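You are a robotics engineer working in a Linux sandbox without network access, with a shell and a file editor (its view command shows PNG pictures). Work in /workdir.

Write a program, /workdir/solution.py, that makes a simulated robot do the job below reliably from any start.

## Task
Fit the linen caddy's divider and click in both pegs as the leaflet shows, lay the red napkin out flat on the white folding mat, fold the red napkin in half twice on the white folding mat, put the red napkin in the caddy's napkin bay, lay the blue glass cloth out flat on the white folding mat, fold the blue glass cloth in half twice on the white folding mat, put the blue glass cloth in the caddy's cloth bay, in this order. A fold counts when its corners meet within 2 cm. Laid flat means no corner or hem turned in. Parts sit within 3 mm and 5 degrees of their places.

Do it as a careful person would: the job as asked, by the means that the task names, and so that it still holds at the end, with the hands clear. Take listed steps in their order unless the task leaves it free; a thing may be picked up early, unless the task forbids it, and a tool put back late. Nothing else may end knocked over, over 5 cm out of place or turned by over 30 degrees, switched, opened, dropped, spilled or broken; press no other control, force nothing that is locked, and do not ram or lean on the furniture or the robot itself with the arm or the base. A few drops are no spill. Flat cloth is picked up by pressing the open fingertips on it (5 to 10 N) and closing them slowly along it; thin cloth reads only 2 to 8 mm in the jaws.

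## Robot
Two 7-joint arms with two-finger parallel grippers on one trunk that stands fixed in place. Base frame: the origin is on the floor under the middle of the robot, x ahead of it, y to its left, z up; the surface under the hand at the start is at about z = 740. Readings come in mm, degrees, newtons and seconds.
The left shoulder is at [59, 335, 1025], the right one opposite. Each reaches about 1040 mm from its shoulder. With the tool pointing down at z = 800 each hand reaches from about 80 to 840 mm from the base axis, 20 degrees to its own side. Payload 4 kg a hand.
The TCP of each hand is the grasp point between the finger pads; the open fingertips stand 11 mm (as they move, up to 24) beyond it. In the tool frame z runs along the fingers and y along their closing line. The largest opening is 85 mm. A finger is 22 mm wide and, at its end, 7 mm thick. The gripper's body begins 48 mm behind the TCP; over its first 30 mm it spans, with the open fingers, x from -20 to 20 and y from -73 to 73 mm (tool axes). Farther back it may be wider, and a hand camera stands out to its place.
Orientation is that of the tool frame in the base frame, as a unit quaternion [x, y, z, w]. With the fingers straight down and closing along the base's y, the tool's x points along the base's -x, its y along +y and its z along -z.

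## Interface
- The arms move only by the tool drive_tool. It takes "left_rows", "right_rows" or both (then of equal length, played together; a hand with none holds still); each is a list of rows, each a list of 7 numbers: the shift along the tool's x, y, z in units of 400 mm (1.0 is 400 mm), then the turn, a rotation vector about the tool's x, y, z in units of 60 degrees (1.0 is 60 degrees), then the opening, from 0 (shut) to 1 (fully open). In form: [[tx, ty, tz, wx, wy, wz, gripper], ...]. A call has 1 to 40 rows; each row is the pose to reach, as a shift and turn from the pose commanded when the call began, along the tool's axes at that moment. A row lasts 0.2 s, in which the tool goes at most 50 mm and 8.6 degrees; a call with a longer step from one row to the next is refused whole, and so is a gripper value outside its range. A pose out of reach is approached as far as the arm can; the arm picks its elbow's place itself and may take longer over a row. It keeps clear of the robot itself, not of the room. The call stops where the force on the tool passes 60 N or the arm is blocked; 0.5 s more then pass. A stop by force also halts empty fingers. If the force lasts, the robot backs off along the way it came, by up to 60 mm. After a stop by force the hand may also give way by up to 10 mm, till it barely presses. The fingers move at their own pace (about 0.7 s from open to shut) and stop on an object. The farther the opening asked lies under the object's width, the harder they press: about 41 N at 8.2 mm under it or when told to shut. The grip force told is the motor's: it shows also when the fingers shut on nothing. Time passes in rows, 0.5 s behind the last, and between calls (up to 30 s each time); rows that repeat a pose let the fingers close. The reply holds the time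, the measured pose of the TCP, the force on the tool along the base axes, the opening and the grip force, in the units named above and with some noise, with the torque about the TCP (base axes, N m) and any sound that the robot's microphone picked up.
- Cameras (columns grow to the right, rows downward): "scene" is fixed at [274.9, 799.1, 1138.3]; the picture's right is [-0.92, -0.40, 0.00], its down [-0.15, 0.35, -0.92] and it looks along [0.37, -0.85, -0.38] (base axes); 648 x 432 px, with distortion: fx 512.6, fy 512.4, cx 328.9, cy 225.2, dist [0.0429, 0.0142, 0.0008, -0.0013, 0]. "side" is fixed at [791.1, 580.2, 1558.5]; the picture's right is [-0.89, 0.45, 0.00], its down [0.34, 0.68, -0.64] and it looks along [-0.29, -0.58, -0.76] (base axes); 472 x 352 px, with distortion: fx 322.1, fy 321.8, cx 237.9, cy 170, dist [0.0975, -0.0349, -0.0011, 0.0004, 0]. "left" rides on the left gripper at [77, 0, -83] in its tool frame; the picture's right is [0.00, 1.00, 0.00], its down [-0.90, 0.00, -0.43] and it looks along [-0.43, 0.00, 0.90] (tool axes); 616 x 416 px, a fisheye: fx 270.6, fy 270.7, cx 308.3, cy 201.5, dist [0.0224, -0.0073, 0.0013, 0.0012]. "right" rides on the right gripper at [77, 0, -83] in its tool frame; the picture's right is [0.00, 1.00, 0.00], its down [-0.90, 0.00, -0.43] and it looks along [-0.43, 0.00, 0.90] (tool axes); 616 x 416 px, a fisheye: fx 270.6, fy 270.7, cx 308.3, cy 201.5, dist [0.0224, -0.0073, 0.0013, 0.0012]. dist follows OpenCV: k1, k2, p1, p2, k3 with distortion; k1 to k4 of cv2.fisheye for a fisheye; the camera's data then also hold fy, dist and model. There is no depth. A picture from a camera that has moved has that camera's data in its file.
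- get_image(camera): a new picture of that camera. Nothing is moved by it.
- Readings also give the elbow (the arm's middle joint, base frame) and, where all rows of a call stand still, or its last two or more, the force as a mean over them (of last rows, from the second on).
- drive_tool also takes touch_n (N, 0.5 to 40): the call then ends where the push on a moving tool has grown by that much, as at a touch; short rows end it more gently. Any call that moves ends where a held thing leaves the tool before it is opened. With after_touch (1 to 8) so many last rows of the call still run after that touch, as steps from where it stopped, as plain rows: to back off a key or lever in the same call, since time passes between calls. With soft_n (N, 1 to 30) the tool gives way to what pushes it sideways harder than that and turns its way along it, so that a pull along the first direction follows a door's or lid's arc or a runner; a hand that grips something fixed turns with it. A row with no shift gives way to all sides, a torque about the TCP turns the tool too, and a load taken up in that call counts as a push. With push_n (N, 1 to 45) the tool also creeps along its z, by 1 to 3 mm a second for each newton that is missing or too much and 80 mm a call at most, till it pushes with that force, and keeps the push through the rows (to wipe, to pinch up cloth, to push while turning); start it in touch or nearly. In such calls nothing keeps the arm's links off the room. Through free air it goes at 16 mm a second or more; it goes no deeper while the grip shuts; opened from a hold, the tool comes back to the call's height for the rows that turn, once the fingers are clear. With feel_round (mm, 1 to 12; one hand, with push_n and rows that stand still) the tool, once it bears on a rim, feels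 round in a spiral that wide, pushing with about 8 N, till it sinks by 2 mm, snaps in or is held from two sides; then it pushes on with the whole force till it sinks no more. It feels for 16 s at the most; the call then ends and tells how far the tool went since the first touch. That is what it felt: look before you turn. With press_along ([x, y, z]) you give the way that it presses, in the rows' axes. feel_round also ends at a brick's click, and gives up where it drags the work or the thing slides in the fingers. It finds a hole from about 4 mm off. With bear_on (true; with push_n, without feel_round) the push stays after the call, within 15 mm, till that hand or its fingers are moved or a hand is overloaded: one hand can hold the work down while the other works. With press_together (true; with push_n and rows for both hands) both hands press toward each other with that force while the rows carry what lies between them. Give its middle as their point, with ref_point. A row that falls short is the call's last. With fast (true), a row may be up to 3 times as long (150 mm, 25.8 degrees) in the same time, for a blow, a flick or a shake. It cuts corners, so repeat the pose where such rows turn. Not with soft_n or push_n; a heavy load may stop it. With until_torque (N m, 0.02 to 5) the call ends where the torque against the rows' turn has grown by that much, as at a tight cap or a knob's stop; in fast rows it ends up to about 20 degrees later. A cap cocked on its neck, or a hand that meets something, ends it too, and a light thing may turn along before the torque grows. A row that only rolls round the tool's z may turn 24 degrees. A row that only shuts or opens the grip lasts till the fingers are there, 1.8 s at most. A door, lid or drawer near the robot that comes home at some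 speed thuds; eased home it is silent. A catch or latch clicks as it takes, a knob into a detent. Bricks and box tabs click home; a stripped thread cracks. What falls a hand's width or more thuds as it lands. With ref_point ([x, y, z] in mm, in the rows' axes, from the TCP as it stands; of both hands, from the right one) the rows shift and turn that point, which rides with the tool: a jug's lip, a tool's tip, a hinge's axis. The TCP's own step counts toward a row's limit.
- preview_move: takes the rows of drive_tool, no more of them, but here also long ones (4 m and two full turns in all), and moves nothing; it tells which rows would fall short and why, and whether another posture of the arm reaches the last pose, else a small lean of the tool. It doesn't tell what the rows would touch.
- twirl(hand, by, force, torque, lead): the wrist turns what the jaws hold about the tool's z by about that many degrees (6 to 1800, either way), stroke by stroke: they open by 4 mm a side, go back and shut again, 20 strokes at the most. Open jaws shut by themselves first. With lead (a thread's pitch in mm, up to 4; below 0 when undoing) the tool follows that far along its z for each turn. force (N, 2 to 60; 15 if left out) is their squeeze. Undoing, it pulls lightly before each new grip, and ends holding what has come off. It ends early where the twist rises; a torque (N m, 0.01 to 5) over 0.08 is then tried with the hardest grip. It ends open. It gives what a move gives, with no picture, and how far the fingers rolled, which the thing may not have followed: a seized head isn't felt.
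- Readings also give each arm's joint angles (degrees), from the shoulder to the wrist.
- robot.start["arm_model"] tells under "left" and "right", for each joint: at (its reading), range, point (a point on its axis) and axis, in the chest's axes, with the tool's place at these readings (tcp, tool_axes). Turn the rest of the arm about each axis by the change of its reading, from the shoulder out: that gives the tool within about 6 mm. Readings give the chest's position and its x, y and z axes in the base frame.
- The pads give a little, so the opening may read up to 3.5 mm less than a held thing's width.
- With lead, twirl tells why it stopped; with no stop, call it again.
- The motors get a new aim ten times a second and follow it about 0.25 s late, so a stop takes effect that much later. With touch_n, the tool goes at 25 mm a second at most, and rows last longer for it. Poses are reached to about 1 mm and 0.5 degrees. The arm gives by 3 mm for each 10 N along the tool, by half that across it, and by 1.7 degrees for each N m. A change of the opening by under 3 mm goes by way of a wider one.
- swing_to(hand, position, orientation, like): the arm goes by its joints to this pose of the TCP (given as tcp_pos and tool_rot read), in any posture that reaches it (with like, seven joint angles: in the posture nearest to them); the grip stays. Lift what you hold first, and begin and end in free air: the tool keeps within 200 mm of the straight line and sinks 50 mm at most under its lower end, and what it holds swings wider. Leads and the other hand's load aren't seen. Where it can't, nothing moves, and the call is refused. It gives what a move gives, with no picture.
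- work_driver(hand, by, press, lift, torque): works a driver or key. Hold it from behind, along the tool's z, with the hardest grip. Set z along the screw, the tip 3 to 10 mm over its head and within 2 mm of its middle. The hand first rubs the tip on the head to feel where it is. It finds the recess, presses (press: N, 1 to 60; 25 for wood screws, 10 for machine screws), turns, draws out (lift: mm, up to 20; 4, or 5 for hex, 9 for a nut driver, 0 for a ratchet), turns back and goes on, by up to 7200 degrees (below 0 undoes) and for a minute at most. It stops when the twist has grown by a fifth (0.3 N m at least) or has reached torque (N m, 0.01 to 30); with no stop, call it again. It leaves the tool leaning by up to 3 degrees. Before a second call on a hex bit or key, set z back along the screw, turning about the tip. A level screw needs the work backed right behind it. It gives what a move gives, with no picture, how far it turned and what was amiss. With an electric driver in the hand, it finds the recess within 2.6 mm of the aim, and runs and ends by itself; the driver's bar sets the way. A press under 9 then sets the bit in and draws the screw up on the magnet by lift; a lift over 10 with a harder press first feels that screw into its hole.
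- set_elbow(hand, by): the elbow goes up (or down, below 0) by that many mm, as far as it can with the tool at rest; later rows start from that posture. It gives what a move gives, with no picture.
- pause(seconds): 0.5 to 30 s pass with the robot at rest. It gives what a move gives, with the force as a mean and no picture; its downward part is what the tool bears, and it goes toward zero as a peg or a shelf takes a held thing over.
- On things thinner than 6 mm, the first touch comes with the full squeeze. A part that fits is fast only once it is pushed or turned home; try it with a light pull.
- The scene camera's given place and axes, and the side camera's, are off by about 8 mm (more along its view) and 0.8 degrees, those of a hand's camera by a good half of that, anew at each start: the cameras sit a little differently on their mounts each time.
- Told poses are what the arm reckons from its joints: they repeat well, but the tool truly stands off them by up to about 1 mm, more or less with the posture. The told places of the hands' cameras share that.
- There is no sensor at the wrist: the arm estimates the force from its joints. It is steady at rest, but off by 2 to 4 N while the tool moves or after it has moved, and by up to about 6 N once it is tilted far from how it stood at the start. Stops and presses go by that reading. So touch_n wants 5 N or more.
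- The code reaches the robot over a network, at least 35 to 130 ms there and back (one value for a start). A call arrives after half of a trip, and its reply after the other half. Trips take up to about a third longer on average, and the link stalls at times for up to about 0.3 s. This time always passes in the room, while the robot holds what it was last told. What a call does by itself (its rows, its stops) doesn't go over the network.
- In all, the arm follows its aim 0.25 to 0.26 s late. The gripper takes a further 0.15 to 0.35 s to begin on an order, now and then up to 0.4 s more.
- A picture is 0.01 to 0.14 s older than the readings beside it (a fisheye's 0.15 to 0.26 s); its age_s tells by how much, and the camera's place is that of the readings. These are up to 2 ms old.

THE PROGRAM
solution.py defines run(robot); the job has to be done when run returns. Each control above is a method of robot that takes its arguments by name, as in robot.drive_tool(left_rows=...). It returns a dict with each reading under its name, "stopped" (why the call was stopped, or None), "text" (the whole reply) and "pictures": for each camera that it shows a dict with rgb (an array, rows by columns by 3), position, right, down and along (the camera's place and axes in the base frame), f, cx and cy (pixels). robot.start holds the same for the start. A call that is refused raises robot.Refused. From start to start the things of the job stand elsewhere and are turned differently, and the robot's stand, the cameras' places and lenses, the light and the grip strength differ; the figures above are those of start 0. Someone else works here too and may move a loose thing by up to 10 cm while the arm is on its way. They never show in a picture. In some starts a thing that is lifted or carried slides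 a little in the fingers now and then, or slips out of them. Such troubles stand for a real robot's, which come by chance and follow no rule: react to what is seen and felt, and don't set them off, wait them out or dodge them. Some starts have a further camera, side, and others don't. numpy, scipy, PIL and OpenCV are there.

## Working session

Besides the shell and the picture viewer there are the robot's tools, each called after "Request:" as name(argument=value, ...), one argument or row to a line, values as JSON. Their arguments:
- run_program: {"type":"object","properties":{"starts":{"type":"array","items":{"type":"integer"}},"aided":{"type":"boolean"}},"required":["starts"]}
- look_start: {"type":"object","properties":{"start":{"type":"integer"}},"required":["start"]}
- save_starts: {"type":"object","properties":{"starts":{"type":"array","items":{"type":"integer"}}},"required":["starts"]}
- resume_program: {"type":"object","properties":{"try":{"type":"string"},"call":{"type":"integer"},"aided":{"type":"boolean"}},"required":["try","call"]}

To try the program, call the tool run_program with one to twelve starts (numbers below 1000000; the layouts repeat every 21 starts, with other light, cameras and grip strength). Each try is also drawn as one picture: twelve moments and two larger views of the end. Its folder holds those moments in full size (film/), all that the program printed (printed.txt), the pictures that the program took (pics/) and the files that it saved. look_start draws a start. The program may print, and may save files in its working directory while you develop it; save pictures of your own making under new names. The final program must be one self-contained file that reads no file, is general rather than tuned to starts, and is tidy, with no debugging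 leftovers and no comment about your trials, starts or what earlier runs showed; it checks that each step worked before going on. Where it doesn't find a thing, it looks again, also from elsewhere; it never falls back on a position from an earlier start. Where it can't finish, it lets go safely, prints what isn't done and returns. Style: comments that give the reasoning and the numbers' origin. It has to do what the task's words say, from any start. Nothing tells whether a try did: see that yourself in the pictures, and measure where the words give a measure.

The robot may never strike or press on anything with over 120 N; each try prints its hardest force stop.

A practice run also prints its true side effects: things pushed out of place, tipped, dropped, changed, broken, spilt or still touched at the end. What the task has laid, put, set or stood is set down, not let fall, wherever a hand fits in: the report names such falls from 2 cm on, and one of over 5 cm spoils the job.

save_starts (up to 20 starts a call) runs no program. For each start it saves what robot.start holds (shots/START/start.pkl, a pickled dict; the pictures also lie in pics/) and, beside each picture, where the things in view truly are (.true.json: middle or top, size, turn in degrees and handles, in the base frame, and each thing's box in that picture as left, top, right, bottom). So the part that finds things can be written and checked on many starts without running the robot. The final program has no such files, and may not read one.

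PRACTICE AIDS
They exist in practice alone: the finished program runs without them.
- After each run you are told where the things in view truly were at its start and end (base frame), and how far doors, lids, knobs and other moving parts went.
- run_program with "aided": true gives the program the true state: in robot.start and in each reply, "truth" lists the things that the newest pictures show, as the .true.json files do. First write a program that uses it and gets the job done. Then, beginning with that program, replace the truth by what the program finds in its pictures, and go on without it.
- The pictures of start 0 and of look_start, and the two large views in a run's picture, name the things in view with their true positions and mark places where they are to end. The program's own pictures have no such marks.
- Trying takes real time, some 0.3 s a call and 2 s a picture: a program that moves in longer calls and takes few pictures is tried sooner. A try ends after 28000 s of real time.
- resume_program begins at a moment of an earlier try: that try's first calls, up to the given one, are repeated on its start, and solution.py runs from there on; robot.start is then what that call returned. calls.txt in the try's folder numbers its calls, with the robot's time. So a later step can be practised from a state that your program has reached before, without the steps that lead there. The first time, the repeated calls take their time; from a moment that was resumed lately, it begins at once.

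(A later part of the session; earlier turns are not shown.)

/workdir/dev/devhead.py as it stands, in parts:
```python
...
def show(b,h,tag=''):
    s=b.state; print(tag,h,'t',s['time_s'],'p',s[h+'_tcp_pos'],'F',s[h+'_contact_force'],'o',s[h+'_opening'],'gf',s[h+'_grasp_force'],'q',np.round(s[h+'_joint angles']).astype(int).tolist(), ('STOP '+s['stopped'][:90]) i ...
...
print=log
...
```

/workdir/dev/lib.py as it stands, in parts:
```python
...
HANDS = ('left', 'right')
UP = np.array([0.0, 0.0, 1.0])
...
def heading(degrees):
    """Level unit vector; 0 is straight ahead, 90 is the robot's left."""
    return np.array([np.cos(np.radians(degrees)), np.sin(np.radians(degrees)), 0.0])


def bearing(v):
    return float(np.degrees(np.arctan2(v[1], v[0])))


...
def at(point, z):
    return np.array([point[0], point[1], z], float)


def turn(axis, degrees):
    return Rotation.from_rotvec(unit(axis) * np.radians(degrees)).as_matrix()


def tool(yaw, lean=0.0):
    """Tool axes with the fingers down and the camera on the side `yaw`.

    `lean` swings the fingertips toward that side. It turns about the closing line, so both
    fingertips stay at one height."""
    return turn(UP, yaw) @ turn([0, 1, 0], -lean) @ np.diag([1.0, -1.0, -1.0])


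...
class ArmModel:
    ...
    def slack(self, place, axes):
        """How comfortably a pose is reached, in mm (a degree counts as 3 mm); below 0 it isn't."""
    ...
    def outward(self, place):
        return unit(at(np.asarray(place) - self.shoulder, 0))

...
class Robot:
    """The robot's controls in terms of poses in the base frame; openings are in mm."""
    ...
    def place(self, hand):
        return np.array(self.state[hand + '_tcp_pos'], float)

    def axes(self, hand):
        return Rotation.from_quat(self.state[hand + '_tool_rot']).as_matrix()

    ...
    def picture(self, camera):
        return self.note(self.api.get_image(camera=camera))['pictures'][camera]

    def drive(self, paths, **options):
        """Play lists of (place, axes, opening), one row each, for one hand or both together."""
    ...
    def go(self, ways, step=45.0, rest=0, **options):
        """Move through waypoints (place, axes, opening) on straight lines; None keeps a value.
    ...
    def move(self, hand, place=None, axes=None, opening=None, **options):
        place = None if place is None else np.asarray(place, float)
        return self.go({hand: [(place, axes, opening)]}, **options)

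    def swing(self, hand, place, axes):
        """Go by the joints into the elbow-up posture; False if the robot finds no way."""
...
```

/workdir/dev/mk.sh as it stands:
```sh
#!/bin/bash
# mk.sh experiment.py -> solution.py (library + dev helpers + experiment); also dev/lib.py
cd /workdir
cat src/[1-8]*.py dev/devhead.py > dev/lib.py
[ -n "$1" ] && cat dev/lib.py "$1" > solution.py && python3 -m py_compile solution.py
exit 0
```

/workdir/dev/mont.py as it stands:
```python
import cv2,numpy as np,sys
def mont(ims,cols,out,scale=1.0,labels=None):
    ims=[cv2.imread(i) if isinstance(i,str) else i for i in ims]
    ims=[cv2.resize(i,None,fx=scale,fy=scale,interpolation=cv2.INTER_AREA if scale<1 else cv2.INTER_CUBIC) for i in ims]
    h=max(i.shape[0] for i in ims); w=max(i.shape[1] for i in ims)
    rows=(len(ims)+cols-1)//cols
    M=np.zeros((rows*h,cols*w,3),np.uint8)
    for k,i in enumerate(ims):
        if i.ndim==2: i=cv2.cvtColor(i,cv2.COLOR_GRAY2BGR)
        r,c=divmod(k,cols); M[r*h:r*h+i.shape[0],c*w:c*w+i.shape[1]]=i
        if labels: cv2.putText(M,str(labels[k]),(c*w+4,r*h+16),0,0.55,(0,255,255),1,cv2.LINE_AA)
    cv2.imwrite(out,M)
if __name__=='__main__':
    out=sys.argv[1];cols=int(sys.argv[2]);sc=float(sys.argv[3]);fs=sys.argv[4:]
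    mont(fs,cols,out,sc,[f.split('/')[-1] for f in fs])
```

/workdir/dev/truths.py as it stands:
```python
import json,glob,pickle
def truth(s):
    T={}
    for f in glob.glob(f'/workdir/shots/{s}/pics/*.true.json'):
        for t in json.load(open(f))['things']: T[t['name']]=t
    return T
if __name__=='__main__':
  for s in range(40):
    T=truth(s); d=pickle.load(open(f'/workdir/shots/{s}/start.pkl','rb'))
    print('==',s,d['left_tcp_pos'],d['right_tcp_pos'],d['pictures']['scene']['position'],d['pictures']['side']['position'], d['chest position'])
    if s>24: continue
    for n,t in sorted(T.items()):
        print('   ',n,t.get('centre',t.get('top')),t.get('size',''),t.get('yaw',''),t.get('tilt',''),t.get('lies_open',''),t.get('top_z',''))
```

View /workdir/view/a.png

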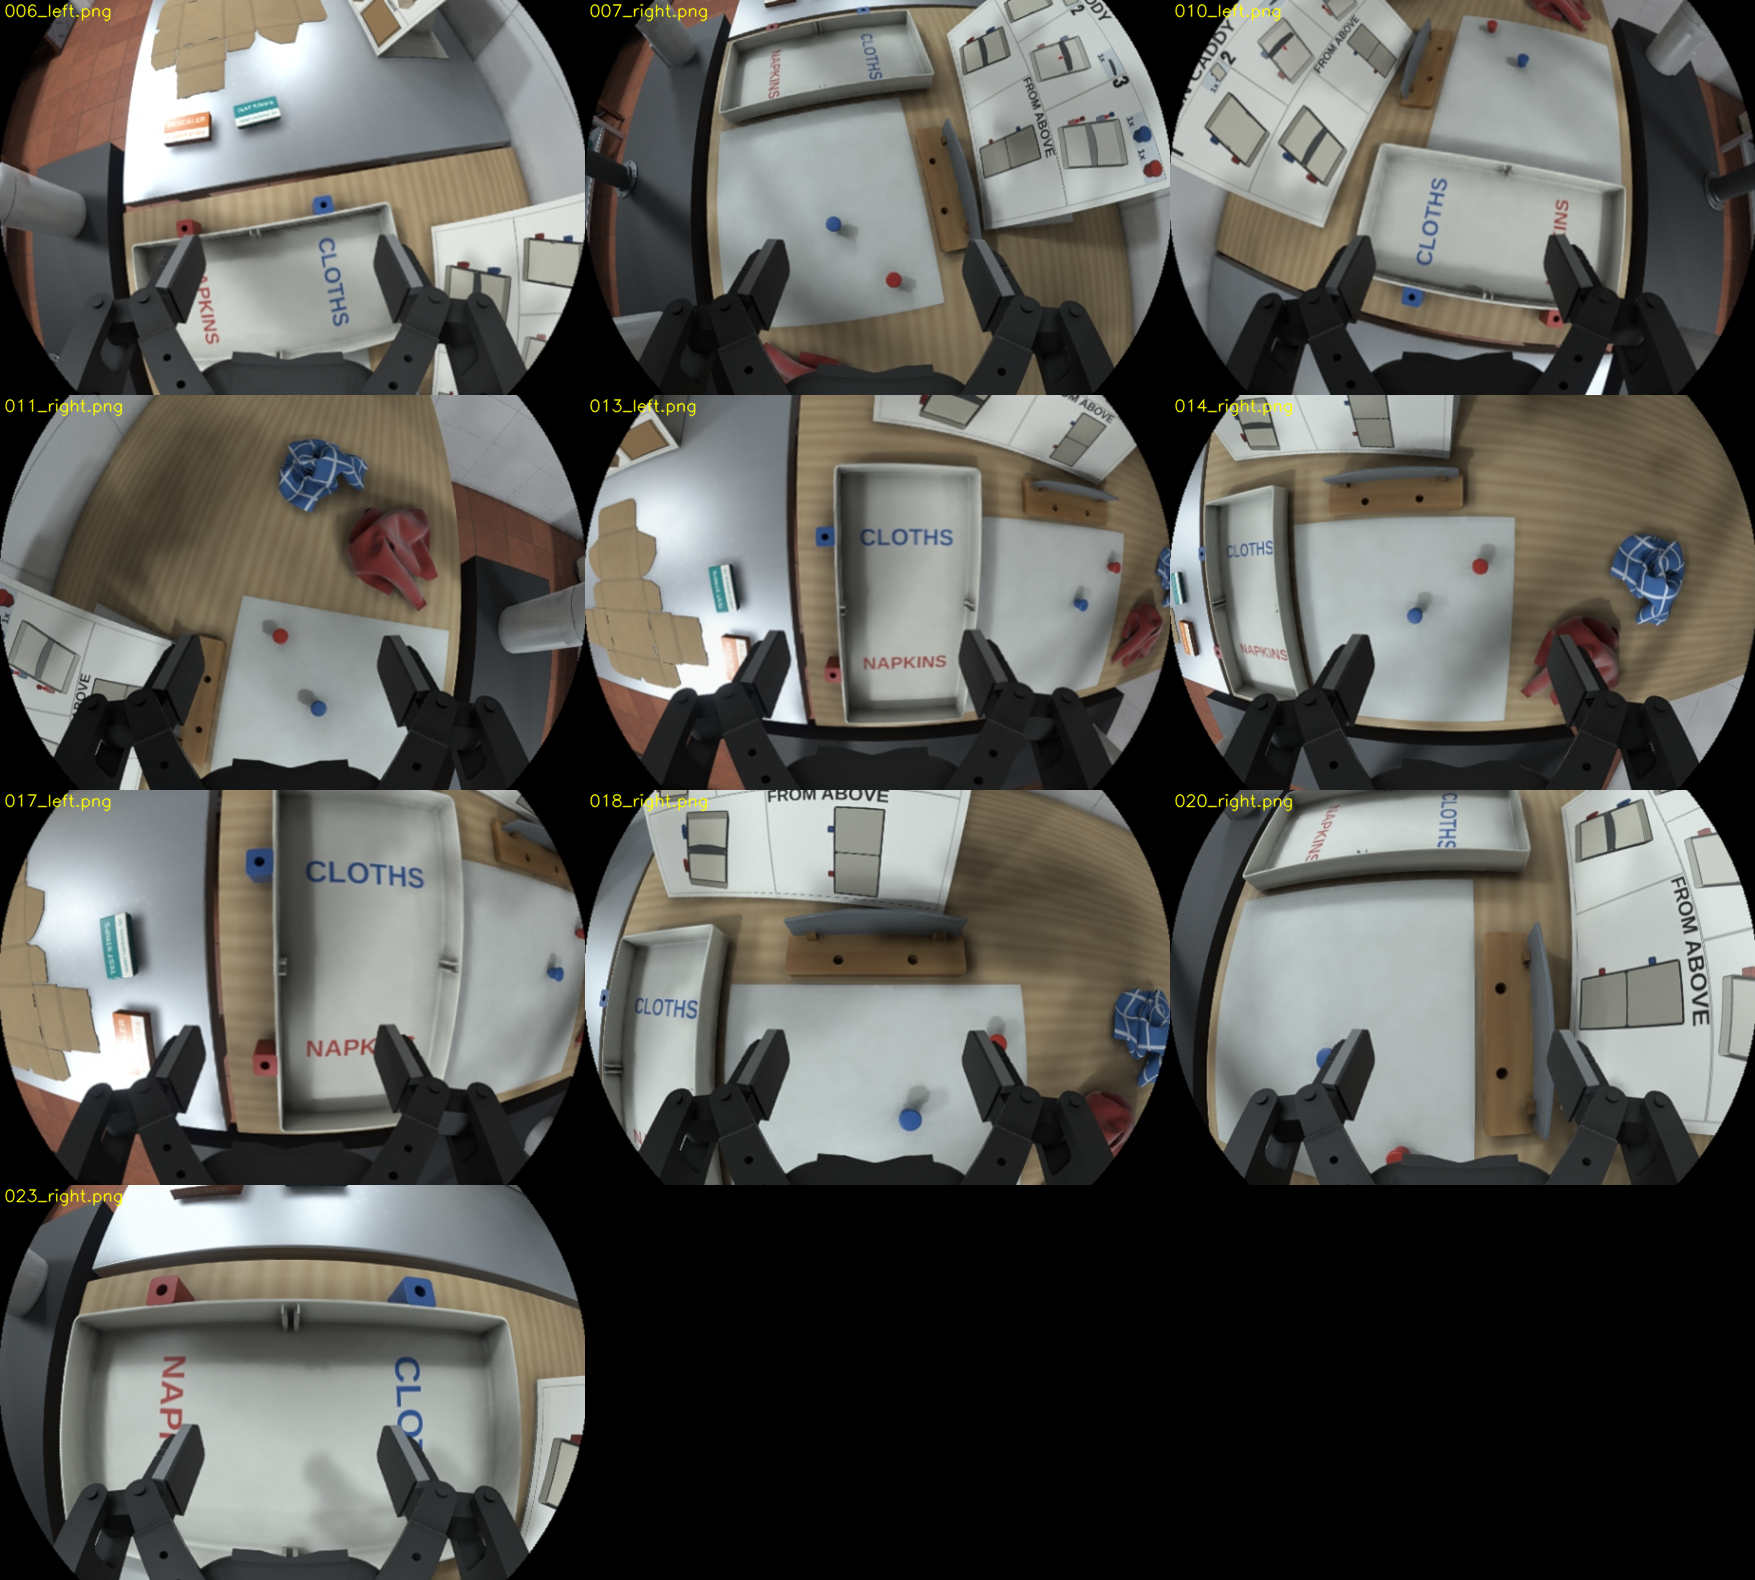

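```bash
cd /workdir; cat > /tmp/a.py <<'E'
import sys; sys.path.insert(0,'dev')
from truths import truth
for s in range(21):
    T=truth(s); g=lambda n:T.get(n,{})
    f=lambda n:(str([int(v) for v in g(n).get('centre',g(n).get('top',[]))])+' y%s t%s'%(g(n).get('yaw'),g(n).get('tilt','')))
    print(s,'mat',g('white folding mat').get('top')[:2],'div',f('caddy divider'),'blue',f('blue marker peg'),'red',f('red marker peg'),'cad',f('linen caddy'),'leaf',f('leaflet'))
E
python3 /tmp/a.py; python3 dev/mont.py view/a.png 3 0.95 $(ls runs/023_start0/pics/*.png | grep -v /000_ | tail -9)
```

```text
0 mat [498.0, -35.0] div [737, -29, 779] y-86.0 t0 blue [627, -157, 756] y151.0 t0 red [802, -79, 754] y-17.0 t0 cad [537, 266, 760] y0.0 t0 leaf [] yNone t
1 mat [398.0, -135.0] div [625, -135, 779] y-90.0 t0 blue [430, -168, 756] y79.0 t0 red [500, -258, 756] y-87.0 t0 cad [437, 166, 760] y0.0 t0 leaf [778, -20, 873] y-98.0 t0
2 mat [497.0, -35.0] div [738, -37, 779] y-89.0 t0 blue [710, 88, 754] y102.0 t0 red [790, 111, 754] y-141.0 t0 cad [] yNone t leaf [] yNone t
3 mat [448.0, -35.0] div [685, -76, 779] y-94.0 t0 blue [669, 115, 754] y66.0 t0 red [747, -62, 754] y161.0 t0 cad [487, 266, 760] y0.0 t0 leaf [884, -2, 873] y-89.0 t0
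4 mat [498.0, -135.0] div [725, -135, 779] y-90.0 t0 blue [779, 4, 754] y-92.0 t0 red [612, -267, 756] y0.0 t0 cad [] yNone t leaf [] yNone t
5 mat [548.0, -185.0] div [771, -146, 779] y-90.0 t0 blue [665, -257, 756] y-57.0 t0 red [860, -223, 754] y11.0 t0 cad [587, 116, 760] y0.0 t0 leaf [] yNone t
6 mat [498.0, -35.0] div [720, -19, 779] y-89.0 t0 blue [796, -65, 754] y-132.0 t0 red [789, 12, 754] y161.0 t0 cad [537, 266, 760] y0.0 t0 leaf [] yNone t
7 mat [448.0, -35.0] div [675, -35, 779] y-90.0 t0 blue [642, -238, 754] y-154.0 t0 red [725, -60, 754] y-167.0 t0 cad [487, 266, 760] y0.0 t0 leaf [] yNone t
8 mat [498.0, -85.0] div [718, -96, 779] y-89.0 t0 blue [798, -93, 754] y-102.0 t0 red [721, -231, 754] y170.0 t0 cad [537, 216, 760] y0.0 t0 leaf [] yNone t
9 mat [448.0, -35.0] div [669, -20, 779] y-89.0 t0 blue [737, -140, 754] y-1.0 t0 red [487, -42, 756] y91.0 t0 cad [] yNone t leaf [] yNone t
10 mat [598.0, -85.0] div [820, -142, 779] y-88.0 t0 blue [627, -163, 756] y10.0 t0 red [867, -1, 754] y-16.0 t0 cad [637, 216, 760] y0.0 t0 leaf [] yNone t
11 mat [598.0, -35.0] div [825, -35, 779] y-90.0 t0 blue [897, 54, 754] y-162.0 t0 red [662, -164, 756] y-58.0 t0 cad [] yNone t leaf [] yNone t
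12 mat [398.0, -135.0] div [625, -135, 779] y-90.0 t0 blue [619, -276, 754] y-166.0 t0 red [664, -152, 754] y131.0 t0 cad [437, 166, 760] y0.0 t0 leaf [] yNone t
13 mat [448.0, -135.0] div [687, -114, 779] y-94.0 t0 blue [741, -220, 754] y173.0 t0 red [701, -278, 754] y-161.0 t0 cad [487, 166, 760] y0.0 t0 leaf [] yNone t
14 mat [548.0, -35.0] div [784, 15, 779] y-98.0 t0 blue [809, -179, 754] y153.0 t0 red [648, -79, 756] y-107.0 t0 cad [587, 266, 760] y0.0 t0 leaf [] yNone t
15 mat [448.0, -35.0] div [675, -35, 779] y-90.0 t0 blue [685, -233, 754] y-25.0 t0 red [609, -55, 752] y92.0 t82 cad [487, 266, 760] y0.0 t0 leaf [] yNone t
16 mat [447.0, 15.0] div [674, 15, 779] y-90.0 t0 blue [514, -17, 756] y-7.0 t0 red [752, -23, 754] y-85.0 t0 cad [487, 316, 760] y0.0 t0 leaf [922, 166, 873] y-87.0 t0
17 mat [547.0, -135.0] div [777, -136, 779] y-93.0 t0 blue [607, -222, 756] y-49.0 t0 red [601, -160, 756] y90.0 t0 cad [587, 165, 760] y0.0 t0 leaf [] yNone t
18 mat [498.0, -35.0] div [725, -35, 779] y-90.0 t0 blue [746, 119, 754] y-7.0 t0 red [755, -163, 754] y36.0 t0 cad [537, 266, 760] y0.0 t0 leaf [] yNone t
19 mat [448.0, -85.0] div [675, -85, 779] y-90.0 t0 blue [525, -118, 756] y-27.0 t0 red [739, 128, 754] y74.0 t0 cad [487, 216, 760] y0.0 t0 leaf [] yNone t
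20 mat [498.0, -135.0] div [718, -83, 779] y-90.0 t0 blue [729, -262, 754] y-54.0 t0 red [772, -58, 754] y-129.0 t0 cad [] yNone t leaf [] yNone t
```

View /workdir/view/a.png

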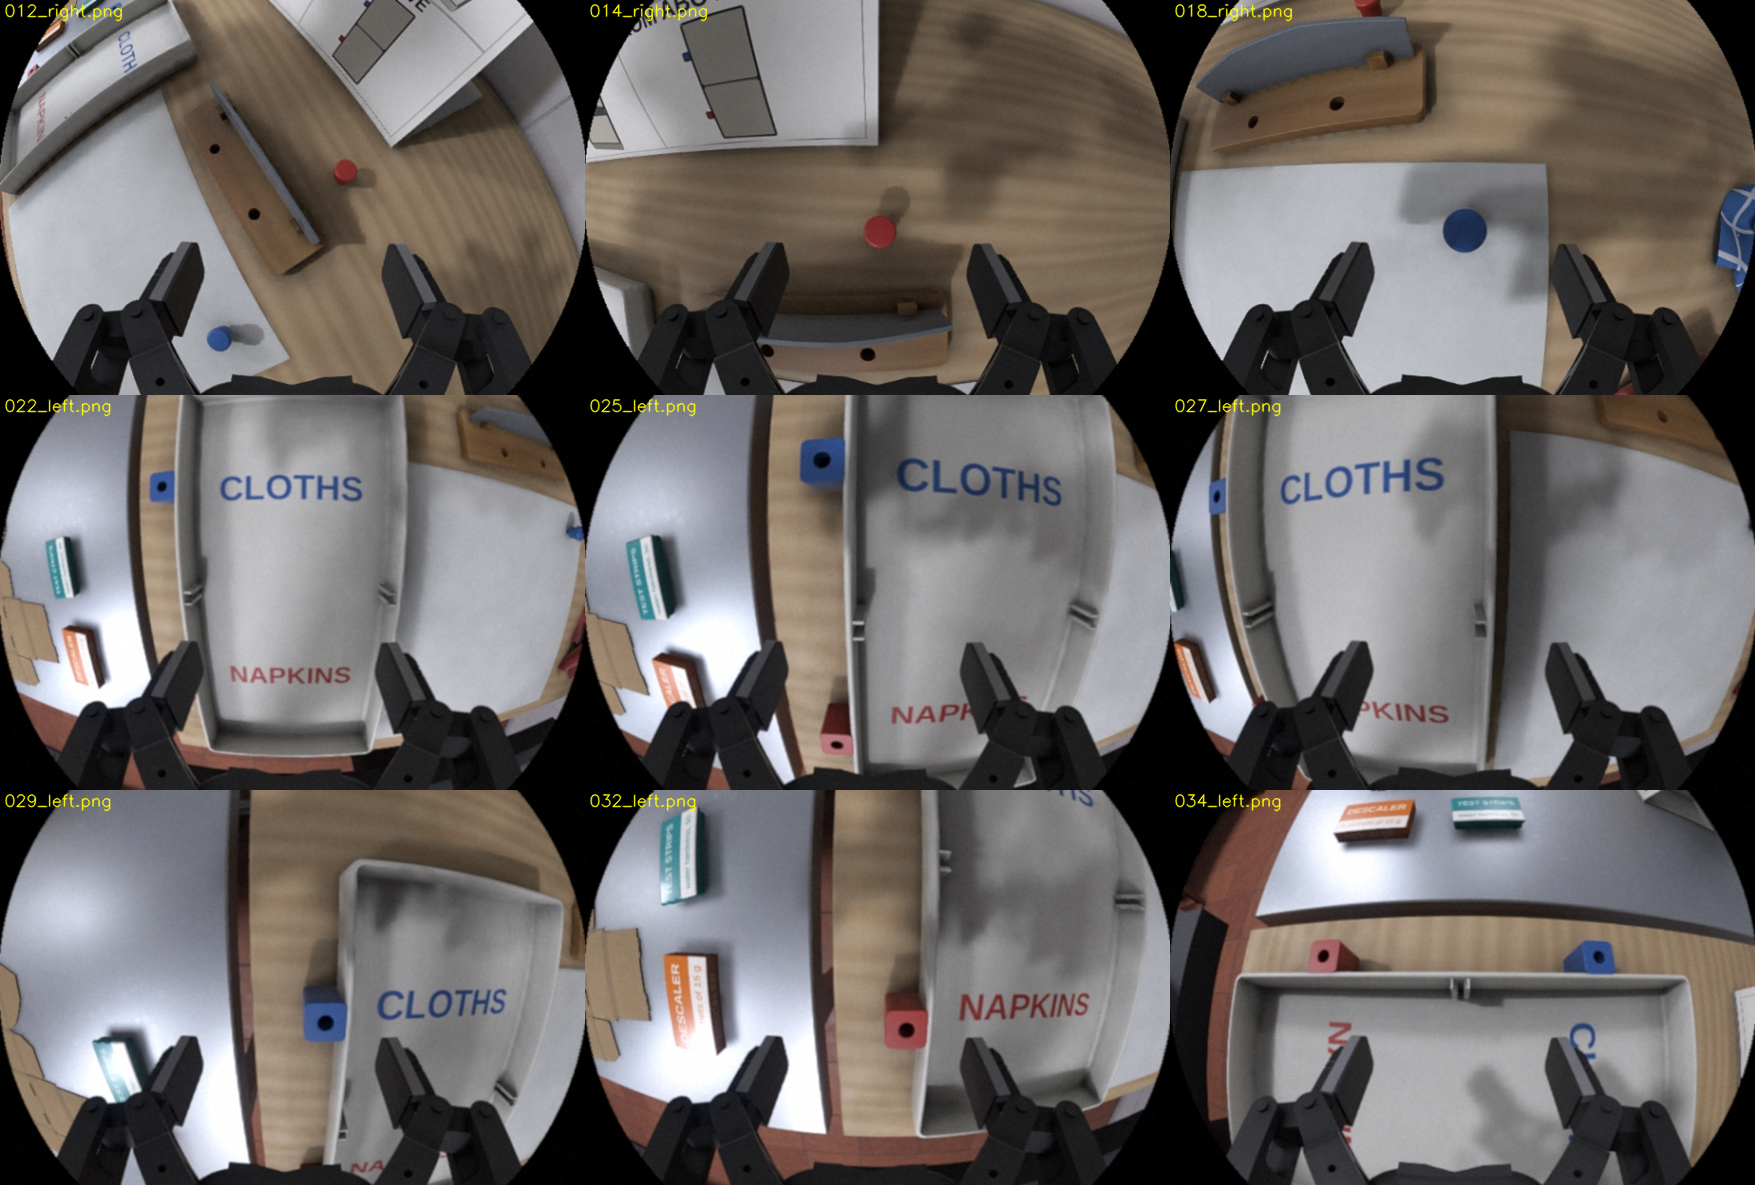

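```bash
cd /workdir; cat > dev/e21.py <<'E'
def things(b,robot):
    b.picture('scene'); d={t['name']:t for t in robot.start['truth']}; d.update({t['name']:t for t in b.state['truth']}); return d
def brief(b,n):
    t=truth(b,n); print('   TRUTH',n,t and (t['centre'],t['yaw'],t['tilt']))
def run(robot):
    b=Robot(robot); t0=time.time()
    C={'left':np.array([430,330,1010.]),'right':np.array([480,-230,1010.])}
    for h in HANDS: b.swing(h,C[h],tool(0,15))
    D=things(b,robot); m=np.array(D['white folding mat']['top'],float)
    d=D['caddy divider']; c=np.array(d['centre'],float); yaw=d['yaw']+180; slot=m+[39,288,0]
    h='right'; A=b.arm[h]
    def pose(tip,yaw,lean,pitch=0):
        R=turn(heading(yaw),-pitch)@tool(yaw,lean); return tip-23.5*R[:,2],R
    def sc(lp):
        l,p=lp; return min(A.slack(*pose(at(c,785),yaw,l,p)),A.slack(*pose(at(c,830),yaw,l,p)),A.slack(*pose(at(slot,775),90,l)),A.slack(*pose(at(slot,840),90,l)),5)-0.02*l-0.5*p
    l,p=max(itertools.product(range(0,51,5),range(0,13)),key=sc); print('lean',l,'pitch',p,sc((l,p)))
    q,R=pose(at(c,785),yaw,l,p)
    b.go({h:[(q+UP*70,R,25),(q,R,25)]},rest=1); show(b,h); b.picture(h)
    b.move(h,opening=0,rest=1); show(b,h,'shut'); b.picture(h); brief(b,'caddy divider'); brief(b,'parts holder')
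    b.move(h,q+UP*45,step=10,rest=1); show(b,h,'lifted'); b.picture(h); brief(b,'caddy divider'); brief(b,'parts holder')
    q,R=pose(at(slot,775),90,l)
    b.go({h:[(q+UP*55,R,None),(q+UP*41,R,None)]},rest=2); show(b,h,'above'); b.picture(h); brief(b,'caddy divider'); brief(b,'linen caddy')
    r=b.move(h,q-UP*5,step=5,touch_n=8); show(b,h,'down'); print(q,r['text']); b.picture(h); brief(b,'caddy divider'); brief(b,'linen caddy')
    b.move(h,opening=25,rest=1); b.move(h,q+UP*70); b.picture(h); brief(b,'caddy divider')
    b.move(h,C[h],tool(0,15),85)
    h='left'; A=b.arm[h]
    for col,dx in (('blue',137),('red',-59)):
        n=col+' marker peg'; D=things(b,robot); t=D[n]; c=np.array(t['centre'],float); s=m+[dx,400,38]
        if t['tilt']>20: continue
        y1=bearing(A.outward(c)); y2=bearing(A.outward(s)); tip=c+UP*5
        l=max(range(0,56,5),key=lambda l:min(A.slack(*pose(tip,y1,l)),A.slack(*pose(s+UP*20,y2,l)),10)-0.02*l); print(n,c,'lean',l)
        q,R=pose(tip,y1,l)
        b.go({h:[(q+UP*90,R,40),(q,R,40)]},rest=1); show(b,h); b.picture(h)
        b.move(h,opening=0,rest=1); show(b,h,'shut')
        q2,R2=pose(s+UP*19,y2,l)
        b.go({h:[(q+UP*70,R,None),(q2+UP*30,R2,None),(q2+UP*4,R2,None)]},rest=2); show(b,h,'above'); b.picture(h); brief(b,n)
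        r=b.drive({h:[(b.place(h),b.axes(h),0)]*3},push_n=20,feel_round=5,press_along=(b.axes(h).T@-UP).tolist()); print(r['text']); b.picture(h); brief(b,n)
        b.move(h,opening=40,rest=1); b.move(h,q2+UP*40); b.picture(h); brief(b,n); brief(b,'linen caddy')
        b.move(h,b.place(h)+UP*60)
    b.picture('scene'); print(time.time()-t0,b.state['time_s'])
E
dev/mk.sh dev/e21.py
```

```text
(no output)
```

Request:
run_program(
  starts=[0,11],
  aided=true,
)

```text
start 0: the program ran to its end; ended at 78 s after 42 calls; force stops 0; side effects: none; picture: runs/025_start0/film.png
truly, at the start (base frame, mm): caddy divider middle [737.0, -29.0, 779.0], turned -86.0 degrees; red marker peg middle [802.0, -79.0, 754.0], turned -17.0 degrees; blue marker peg middle [627.0, -157.0, 756.0], turned 151.0 degrees; red napkin middle [448.0, -328.0, 759.0], its own corners [[470.0, -340.0, 741.0], [373.0, -248.0, 741.0], [367.0, -292.0, 741.0], [442.0, -376.0, 741.0]], 25% lying open; white folding mat top [498.0, -35.0, 742.0], turned 90.0 degrees; caddy's napkin bay top [439.0, 253.0, 744.0], turned 90.0 degrees; blue glass cloth middle [591.0, -462.0, 762.0], its own corners [[521.0, -461.0, 743.0], [561.0, -524.0, 741.0], [643.0, -514.0, 741.0], [577.0, -440.0, 741.0]], 23% lying open; caddy's cloth bay top [635.0, 253.0, 744.0], turned 90.0 degrees; linen caddy middle [537.0, 266.0, 760.0], turned 0.0 degrees; parts holder middle [720.0, -30.0, 754.0], turned -86.0 degrees
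truly, at the end (base frame, mm): caddy divider middle [541.0, 202.0, 771.0], turned -85.0 degrees; red marker peg middle [436.0, 366.0, 786.0], turned 16.0 degrees; blue marker peg middle [637.0, 365.0, 786.0], turned -165.0 degrees; red napkin middle [448.0, -328.0, 759.0], its own corners [[470.0, -340.0, 741.0], [373.0, -248.0, 741.0], [367.0, -292.0, 741.0], [442.0, -376.0, 741.0]], 25% lying open; white folding mat top [498.0, -35.0, 742.0], turned 90.0 degrees; caddy's napkin bay top [438.0, 254.0, 744.0], turned 90.0 degrees; blue glass cloth middle [591.0, -462.0, 762.0], its own corners [[521.0, -461.0, 743.0], [561.0, -524.0, 741.0], [643.0, -514.0, 741.0], [577.0, -440.0, 741.0]], 23% lying open; caddy's cloth bay top [634.0, 254.0, 744.0], turned 90.0 degrees; linen caddy middle [536.0, 267.0, 760.0], turned 0.0 degrees; descaler carton middle [439.0, 540.0, 749.0], turned -4.0 degrees; test strip case middle [564.0, 545.0, 748.0], turned 5.0 degrees; brown mailer right inner wall middle [462.0, 652.0, 741.0], turned to 0.0 degrees (shut 90.0, open 0.0); brown mailer right wall top middle [462.0, 689.0, 741.0], turned to 0.0 degrees (shut 90.0, open 0.0); brown mailer right outer wall middle [462.0, 727.0, 741.0], turned to -0.0 degrees (shut 90.0, open 0.0); parts holder middle [721.0, -30.0, 754.0], turned -86.0 degrees; brown mailer right front ear middle [375.0, 741.0, 741.0], turned to -0.0 degrees (shut 90.0, open 0.0)
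truly, parts that move: brown mailer right inner wall turns from 90 (shut) to 0 (open) degrees: 0 at the start, 0 to 0 on the way, 0 at the end; brown mailer right wall top turns from 90 (shut) to 0 (open) degrees: 0 at the start, 0 to 0 on the way, 0 at the end; brown mailer right lid wing turns from 90 (shut) to 0 (open) degrees: 0 at the start, 0 to 0 on the way, 0 at the end; brown mailer right back ear turns from 90 (shut) to 0 (open) degrees: 0 at the start, 0 to 0 on the way, 0 at the end; brown mailer right outer wall turns from 90 (shut) to 0 (open) degrees: -0 at the start, -0 to -0 on the way, -0 at the end; brown mailer right front ear turns from 90 (shut) to 0 (open) degrees: -0 at the start, -0 to -0 on the way, -0 at the end

start 11: the program ran to its end; ended at 72 s after 42 calls; force stops 0; side effects: none; picture: runs/025_start11/film.png
truly, at the start (base frame, mm): caddy divider middle [825.0, -35.0, 779.0], turned -90.0 degrees; red marker peg middle [662.0, -164.0, 756.0], turned -58.0 degrees; blue marker peg middle [897.0, 54.0, 754.0], turned -162.0 degrees; red napkin middle [548.0, -328.0, 759.0], its own corners [[570.0, -340.0, 741.0], [473.0, -248.0, 741.0], [467.0, -292.0, 741.0], [542.0, -376.0, 741.0]], 25% lying open; white folding mat top [598.0, -35.0, 742.0], turned 90.0 degrees; caddy's napkin bay top [539.0, 253.0, 744.0], turned 90.0 degrees; blue glass cloth middle [691.0, -461.0, 762.0], its own corners [[621.0, -461.0, 743.0], [661.0, -524.0, 741.0], [743.0, -514.0, 741.0], [677.0, -440.0, 741.0]], 23% lying open; caddy's cloth bay top [735.0, 253.0, 744.0], turned 90.0 degrees; descaler carton middle [539.0, 540.0, 749.0], turned -4.0 degrees; brown mailer right inner wall middle [562.0, 652.0, 741.0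], turned to 0.0 degrees (shut 90.0, open 0.0); brown mailer right wall top middle [562.0, 689.0, 741.0], turned to 0.0 degrees (shut 90.0, open 0.0); brown mailer right front ear middle [475.0, 741.0, 741.0], turned to -0.0 degrees (shut 90.0, open 0.0); brown mailer right outer wall middle [562.0, 727.0, 741.0], turned to -0.0 degrees (shut 90.0, open 0.0); test strip case middle [664.0, 545.0, 748.0], turned 5.0 degrees; brown mailer right back ear middle [649.0, 741.0, 741.0], turned to 0.0 degrees (shut 90.0, open 0.0); brown mailer front wall middle [473.0, 860.0, 741.0], turned to 0.0 degrees (shut 90.0, open 0.0)
truly, at the end (base frame, mm): caddy divider middle [637.0, 255.0, 769.0], turned -90.0 degrees; red marker peg middle [536.0, 365.0, 786.0], turned -15.0 degrees; blue marker peg middle [736.0, 365.0, 786.0], turned -137.0 degrees; red napkin middle [548.0, -328.0, 759.0], its own corners [[570.0, -340.0, 741.0], [473.0, -248.0, 741.0], [467.0, -292.0, 741.0], [542.0, -376.0, 741.0]], 25% lying open; white folding mat top [598.0, -35.0, 742.0], turned 90.0 degrees; caddy's napkin bay top [539.0, 253.0, 744.0], turned 90.0 degrees; blue glass cloth middle [691.0, -461.0, 762.0], its own corners [[621.0, -461.0, 743.0], [661.0, -524.0, 741.0], [743.0, -514.0, 741.0], [677.0, -440.0, 741.0]], 23% lying open; caddy's cloth bay top [735.0, 254.0, 744.0], turned 90.0 degrees; linen caddy middle [637.0, 266.0, 760.0], turned 0.0 degrees; descaler carton middle [539.0, 540.0, 749.0], turned -4.0 degrees; test strip case middle [664.0, 545.0, 748.0], turned 5.0 degrees; brown mailer right inner wall middle [562.0, 652.0, 741.0], turned to 0.0 degrees (shut 90.0, open 0.0); brown mailer right wall top middle [562.0, 689.0, 741.0], turned to 0.0 degrees (shut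 90.0, open 0.0); brown mailer right outer wall middle [562.0, 727.0, 741.0], turned to -0.0 degrees (shut 90.0, open 0.0); brown mailer right front ear middle [475.0, 741.0, 741.0], turned to -0.0 degrees (shut 90.0, open 0.0); brown mailer right back ear middle [649.0, 741.0, 741.0], turned to 0.0 degrees (shut 90.0, open 0.0)
truly, parts that move: brown mailer right inner wall turns from 90 (shut) to 0 (open) degrees: 0 at the start, 0 to 0 on the way, 0 at the end; brown mailer right wall top turns from 90 (shut) to 0 (open) degrees: 0 at the start, 0 to 0 on the way, 0 at the end; brown mailer right front ear turns from 90 (shut) to 0 (open) degrees: -0 at the start, -0 to -0 on the way, -0 at the end; brown mailer right outer wall turns from 90 (shut) to 0 (open) degrees: -0 at the start, -0 to -0 on the way, -0 at the end; brown mailer right back ear turns from 90 (shut) to 0 (open) degrees: 0 at the start, 0 to 0 on the way, 0 at the end; brown mailer front wall turns from 90 (shut) to 0 (open) degrees: 0 at the start, 0 to 0 on the way, 0 at the end; brown mailer right lid wing turns from 90 (shut) to 0 (open) degrees: 0 at the start, 0 to 0 on the way, 0 at the end
```

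```bash
cd /workdir; cat runs/025_start0/log.txt | cut -c1-420; echo; grep -v '^left_\|^right_\|^chest' runs/025_start11/log.txt | cut -c1-300;  python3 dev/mont.py view/a.png 3 0.8 $(ls runs/025_start0/pics/*.png | grep -v /000_ | grep -v scene| head -9)
```

```text
lean 20 pitch 0 4.6
 right t 20.4 p [739.1, -37.5, 807.2] F [-0.4, 0.3, -0.7] o 25.2 gf 0.1 q [11, 74, -24, 26, 4, 76, 76] 
shut right t 22.1 p [738.8, -37.5, 807.1] F [-1.2, -0.5, -0.5] o 4.1 gf 36.8 q [11, 74, -24, 26, 4, 76, 76] 
   TRUTH caddy divider ([738.0, -28.0, 779.0], -86.0, 0)
   TRUTH parts holder ([720.0, -30.0, 754.0], -86.0, 0)
lifted right t 23.9 p [737.5, -37.6, 852.7] F [-0.8, -0.6, 0.2] o 4.1 gf 36.5 q [11, 72, -24, 23, 4, 82, 75] 
   TRUTH caddy divider ([737.0, -29.0, 824.0], -86.0, 0)
   TRUTH parts holder ([721.0, -30.0, 754.0], -86.0, 0)
above right t 27.1 p [536.3, 245.2, 838.2] F [-1.0, -0.5, -0.5] o 0.0 gf 29.0 q [38, 63, -20, 46, 4, 58, 43] STOP stopped in row 11 (right hand): the held thing left the tool; the commanded pose is now th
   TRUTH caddy divider ([543.0, 199.0, 771.0], -84.0, 89)
   TRUTH linen caddy ([537.0, 266.0, 760.0], 0.0, 0)
down right t 29.7 p [537.5, 244.9, 792.2] F [-1.2, -0.4, 0.1] o 0.0 gf 29.1 q [38, 66, -19, 48, 4, 53, 44] 
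[537.  245.  797.1] time_s: 29.7
left_tcp_pos: [429.5, 330.1, 1010.3]
left_tool_rot: [0.991, -0.002, 0.13, -0.001]
left_contact_force: [-1.1, -0.6, 0.0]
left_wrist_torque: [-0.03, -0.08, -0.05]
left_opening: 85.3
left_grasp_force: 0.1
left_joint angles: [-8.1, 1.1, -7.9, 114.6, 0.2, 49.4, 0.3]
left_elbow: [66.0, 335.9, 1444.9]
right_tcp_pos: [537.5, 244.9, 792.2]
right_tool_rot: [0.697, 0.696, 0.124, -0.121]
right_contact_force: [-1.2, -0.4, 0.1]
right_wrist_torque: [0.16, -0.05, 0.01]
right_opening: 0.0
right_grasp_force: 29.1
right_joint angles: [37.8, 66.0, -19.4, 48.3, 4.4, 52.7, 43.9]
right_elbow: [366.0, -99.0, 1198.1]
right joints allow a turn about the tool's z of: [240.0, -150.0]
chest position: [0.0, 0.0, 1024.7]
chest axes: [[1.0, 0.0, 0.0], [0.0, 1.0, 0.0], [0.0, 0.0, 1.0]]
   TRUTH caddy divider ([543.0, 199.0, 771.0], -84.0, 89)
   TRUTH linen caddy ([537.0, 266.0, 760.0], 0.0, 0)
   TRUTH caddy divider ([543.0, 199.0, 771.0], -84.0, 89)
blue marker peg [ 627. -157.  756.] lean 10
 left t 39.3 p [624.8, -153.1, 783.7] F [-0.8, 0.3, 0.7] o 40.0 gf 0.1 q [36, 69, -17, 39, 18, 64, -6] 
shut left t 40.9 p [625.0, -153.2, 784.0] F [-1.1, -0.2, 1.2] o 21.5 gf 40.9 q [36, 69, -17, 39, 18, 64, -6] 
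above left t 44.9 p [628.4, 364.1, 825.6] F [-0.6, 0.4, 0.3] o 21.5 gf 41.1 q [-10, 42, -11, 90, 12, 39, -10] 
   TRUTH blue marker peg ([633.0, 364.0, 798.0], -165.0, 5)
time_s: 51.3
left_tcp_pos: [632.5, 365.1, 813.4]
left_tool_rot: [0.994, 0.031, 0.102, -0.003]
left_contact_force: [-0.4, 0.6, 2.3]
left_mean force: [-0.97, -0.16, 8.92]
left_wrist_torque: [-0.03, 0.05, 0.0]
left_opening: 21.5
left_grasp_force: 40.6
left_joint angles: [-9.8, 43.2, -10.1, 91.2, 12.2, 34.8, -9.8]
left_elbow: [342.0, 384.0, 1332.1]
right_tcp_pos: [480.7, -230.0, 1008.9]
right_tool_rot: [0.991, 0.0, 0.131, -0.003]
right_contact_force: [-0.6, -0.4, 0.3]
right_mean force: [-0.5, 0.19, -0.21]
right_wrist_torque: [0.08, -0.06, -0.06]
right_opening: 85.3
right_grasp_force: 0.1
right_joint angles: [23.3, 9.3, 8.6, 105.7, 2.9, 50.6, -16.6]
right_elbow: [125.1, -308.0, 1440.0]
left joints allow a turn about the tool's z of: [220.0, -220.0]
the left tool went since the first touch: [3.6, 1.1, -8.2]
chest position: [0.1, 0.0, 1024.7]
chest axes: [[1.0, 0.0, -0.0001], [0.0, 1.0, 0.0], [0.0001, 0.0, 1.0]]
heard: snap
stopped in row 3 (left hand): it sank and bears again, or is held from two sides; the commanded pose is now the measured one
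   TRUTH blue marker peg ([637.0, 365.0, 786.0], -165.0, 4)
   TRUTH blue marker peg ([637.0, 365.0, 786.0], -165.0, 3)
   TRUTH linen caddy ([537.0, 266.0, 760.0], 0.0, 0)
red marker peg [802. -79. 754.] lean 25
 left t 58.5 p [792.9, -74.5, 779.9] F [-1.4, -0.7, 1.2] o 40.0 gf 0.1 q [26, 74, -13, 31, 15, 51, -5] 
shut left t 60.1 p [793.1, -74.6, 780.3] F [-0.9, -0.9, 1.9] o 21.5 gf 40.3 q [26, 74, -13, 31, 15, 51, -5] 
above left t 64.5 p [429.1, 365.0, 823.9] F [-0.7, 0.0, 0.3] o 21.5 gf 40.1 q [4, 24, 12, 144, 22, -13, -21] 
   TRUTH red marker peg ([439.0, 366.0, 797.0], 17.0, 1)
time_s: 74.5
left_tcp_pos: [426.7, 365.8, 811.0]
left_tool_rot: [0.973, 0.039, 0.229, -0.009]
left_contact_force: [-1.4, -1.2, 3.4]
left_mean force: [-1.43, -0.76, 9.94]
left_wrist_torque: [0.06, 0.25, 0.09]
left_opening: 21.5
left_grasp_force: 41.0
left_joint angles: [3.5, 27.1, 13.2, 146.2, 20.4, -20.5, -18.6]
left_elbow: [252.9, 323.9, 1399.1]
right_tcp_pos: [480.6, -230.1, 1009.0]
right_tool_rot: [0.991, 0.0, 0.131, -0.003]
right_contact_force: [-0.2, 1.1, -0.5]
right_mean force: [-0.39, 0.81, -0.25]
right_wrist_torque: [-0.16, 0.01, 0.05]
right_opening: 85.3
right_grasp_force: 0.0
right_joint angles: [23.3, 9.3, 8.5, 105.6, 2.9, 50.6, -16.6]
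right_elbow: [125.1, -308.0, 1440.0]
left joints allow a turn about the tool's z of: [0.0, 0.0]
the left tool went since the first touch: [-3.3, 0.9, -8.8]
chest position: [-0.1, 0.0, 1024.7]
chest axes: [[1.0, 0.0, 0.0001], [0.0, 1.0, 0.0001], [-0.0001, -0.0001, 1.0]]
heard: snap
stopped in row 3 (left hand): it sank and bears again, or is held from two sides; the commanded pose is now the measured one
   TRUTH red marker peg ([436.0, 366.0, 786.0], 16.0, 4)
   TRUTH red marker peg ([436.0, 366.0, 786.0], 16.0, 3)
   TRUTH linen caddy ([536.0, 267.0, 760.0], 0.0, 0)
95.63410663604736 78.4

lean 35 pitch 12 -1.7000000000000002
 right t 20.1 p [821.9, -50.4, 803.2] F [0.4, 1.1, 0.1] o 24.8 gf 0.0 q [2, 79, -33, 26, -1, 62, 89] 
shut right t 21.7 p [821.5, -49.9, 805.8] F [0.1, -0.1, 3.2] o 4.0 gf 37.9 q [3, 79, -33, 25, -1, 63, 89] 
   TRUTH caddy divider ([827.0, -35.0, 781.0], -90.0, 11)
   TRUTH parts holder ([814.0, -35.0, 755.0], -90.0, 2)
lifted right t 23.6 p [821.2, -47.9, 847.1] F [-1.0, -1.2, -1.0] o 4.0 gf 38.2 q [3, 76, -33, 23, -1, 66, 87] 
   TRUTH caddy divider ([827.0, -33.0, 822.0], -90.0, 12)
   TRUTH parts holder ([814.0, -35.0, 754.0], -90.0, 0)
above right t 26.4 p [637.1, 239.3, 835.4] F [-0.8, 0.1, -0.2] o 4.0 gf 37.9 q [27, 72, -29, 35, -3, 55, 59] 
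   TRUTH caddy divider ([637.0, 255.0, 810.0], -90.0, 0)
   TRUTH linen caddy ([637.0, 266.0, 760.0], 0.0, 0)
down right t 28.1 p [637.9, 238.8, 826.2] F [-0.2, -1.3, -0.6] o 4.0 gf 38.0 q [27, 72, -29, 36, -3, 54, 60] STOP stopped in row 5 (right hand): the force on the tool changed by as much as was asked; the 
[637.  239.5 794.3] time_s: 28.1
right joints allow a turn about the tool's z of: [250.0, -130.0]
stopped in row 5 (right hand): the force on the tool changed by as much as was asked; the commanded pose now lies on the row's line, as far along as the tool got
   TRUTH caddy divider ([638.0, 254.0, 801.0], -90.0, 0)
   TRUTH linen caddy ([637.0, 266.0, 760.0], 0.0, 0)
   TRUTH caddy divider ([637.0, 254.0, 769.0], -90.0, 0)
blue marker peg [897.  54. 754.] lean 30
 left t 38.2 p [884.9, 56.8, 778.7] F [0.6, -2.8, 0.6] o 40.3 gf 0.0 q [18, 77, -4, 27, 5, 47, -1] 
shut left t 39.6 p [885.3, 56.7, 779.3] F [0.6, -2.9, 1.6] o 22.0 gf 41.4 q [18, 77, -4, 27, 5, 47, -1] 
above left t 42.9 p [723.2, 365.1, 822.3] F [1.0, -2.6, 0.5] o 22.0 gf 41.8 q [-4, 45, -1, 92, 3, 12, -3] 
   TRUTH blue marker peg ([735.0, 366.0, 798.0], -138.0, 2)
time_s: 46.5
left joints allow a turn about the tool's z of: [240.0, -240.0]
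the left tool went since the first touch: [1.0, 0.3, -6.2]
heard: snap
stopped in row 3 (left hand): it sank and bears again, or is held from two sides; the commanded pose is now the measured one
   TRUTH blue marker peg ([737.0, 365.0, 786.0], -137.0, 1)
   TRUTH blue marker peg ([737.0, 365.0, 786.0], -137.0, 0)
   TRUTH linen caddy ([637.0, 266.0, 760.0], 0.0, 0)
red marker peg [ 662. -164.  756.] lean 15
 left t 53.6 p [657.5, -159.7, 783.3] F [1.0, -1.6, 0.1] o 40.0 gf 0.0 q [37, 69, -7, 38, 8, 58, -3] 
shut left t 55.3 p [657.9, -159.6, 783.5] F [0.4, -1.6, 1.0] o 22.0 gf 42.6 q [37, 69, -7, 38, 8, 58, -3] 
above left t 59.3 p [535.5, 365.2, 826.1] F [-0.1, -1.0, 0.7] o 22.0 gf 41.8 q [-5, 31, 0, 114, 1, 20, 0] 
   TRUTH red marker peg ([541.0, 365.0, 799.0], -15.0, 2)
time_s: 67.8
left joints allow a turn about the tool's z of: [240.0, -240.0]
the left tool went since the first touch: [-5.1, -0.6, -7.8]
heard: snap
stopped in row 3 (left hand): it sank and bears again, or is held from two sides; the commanded pose is now the measured one
   TRUTH red marker peg ([536.0, 365.0, 786.0], -15.0, 2)
   TRUTH red marker peg ([536.0, 365.0, 786.0], -15.0, 1)
   TRUTH linen caddy ([637.0, 266.0, 760.0], 0.0, 0)
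85.31227135658264 71.6
```

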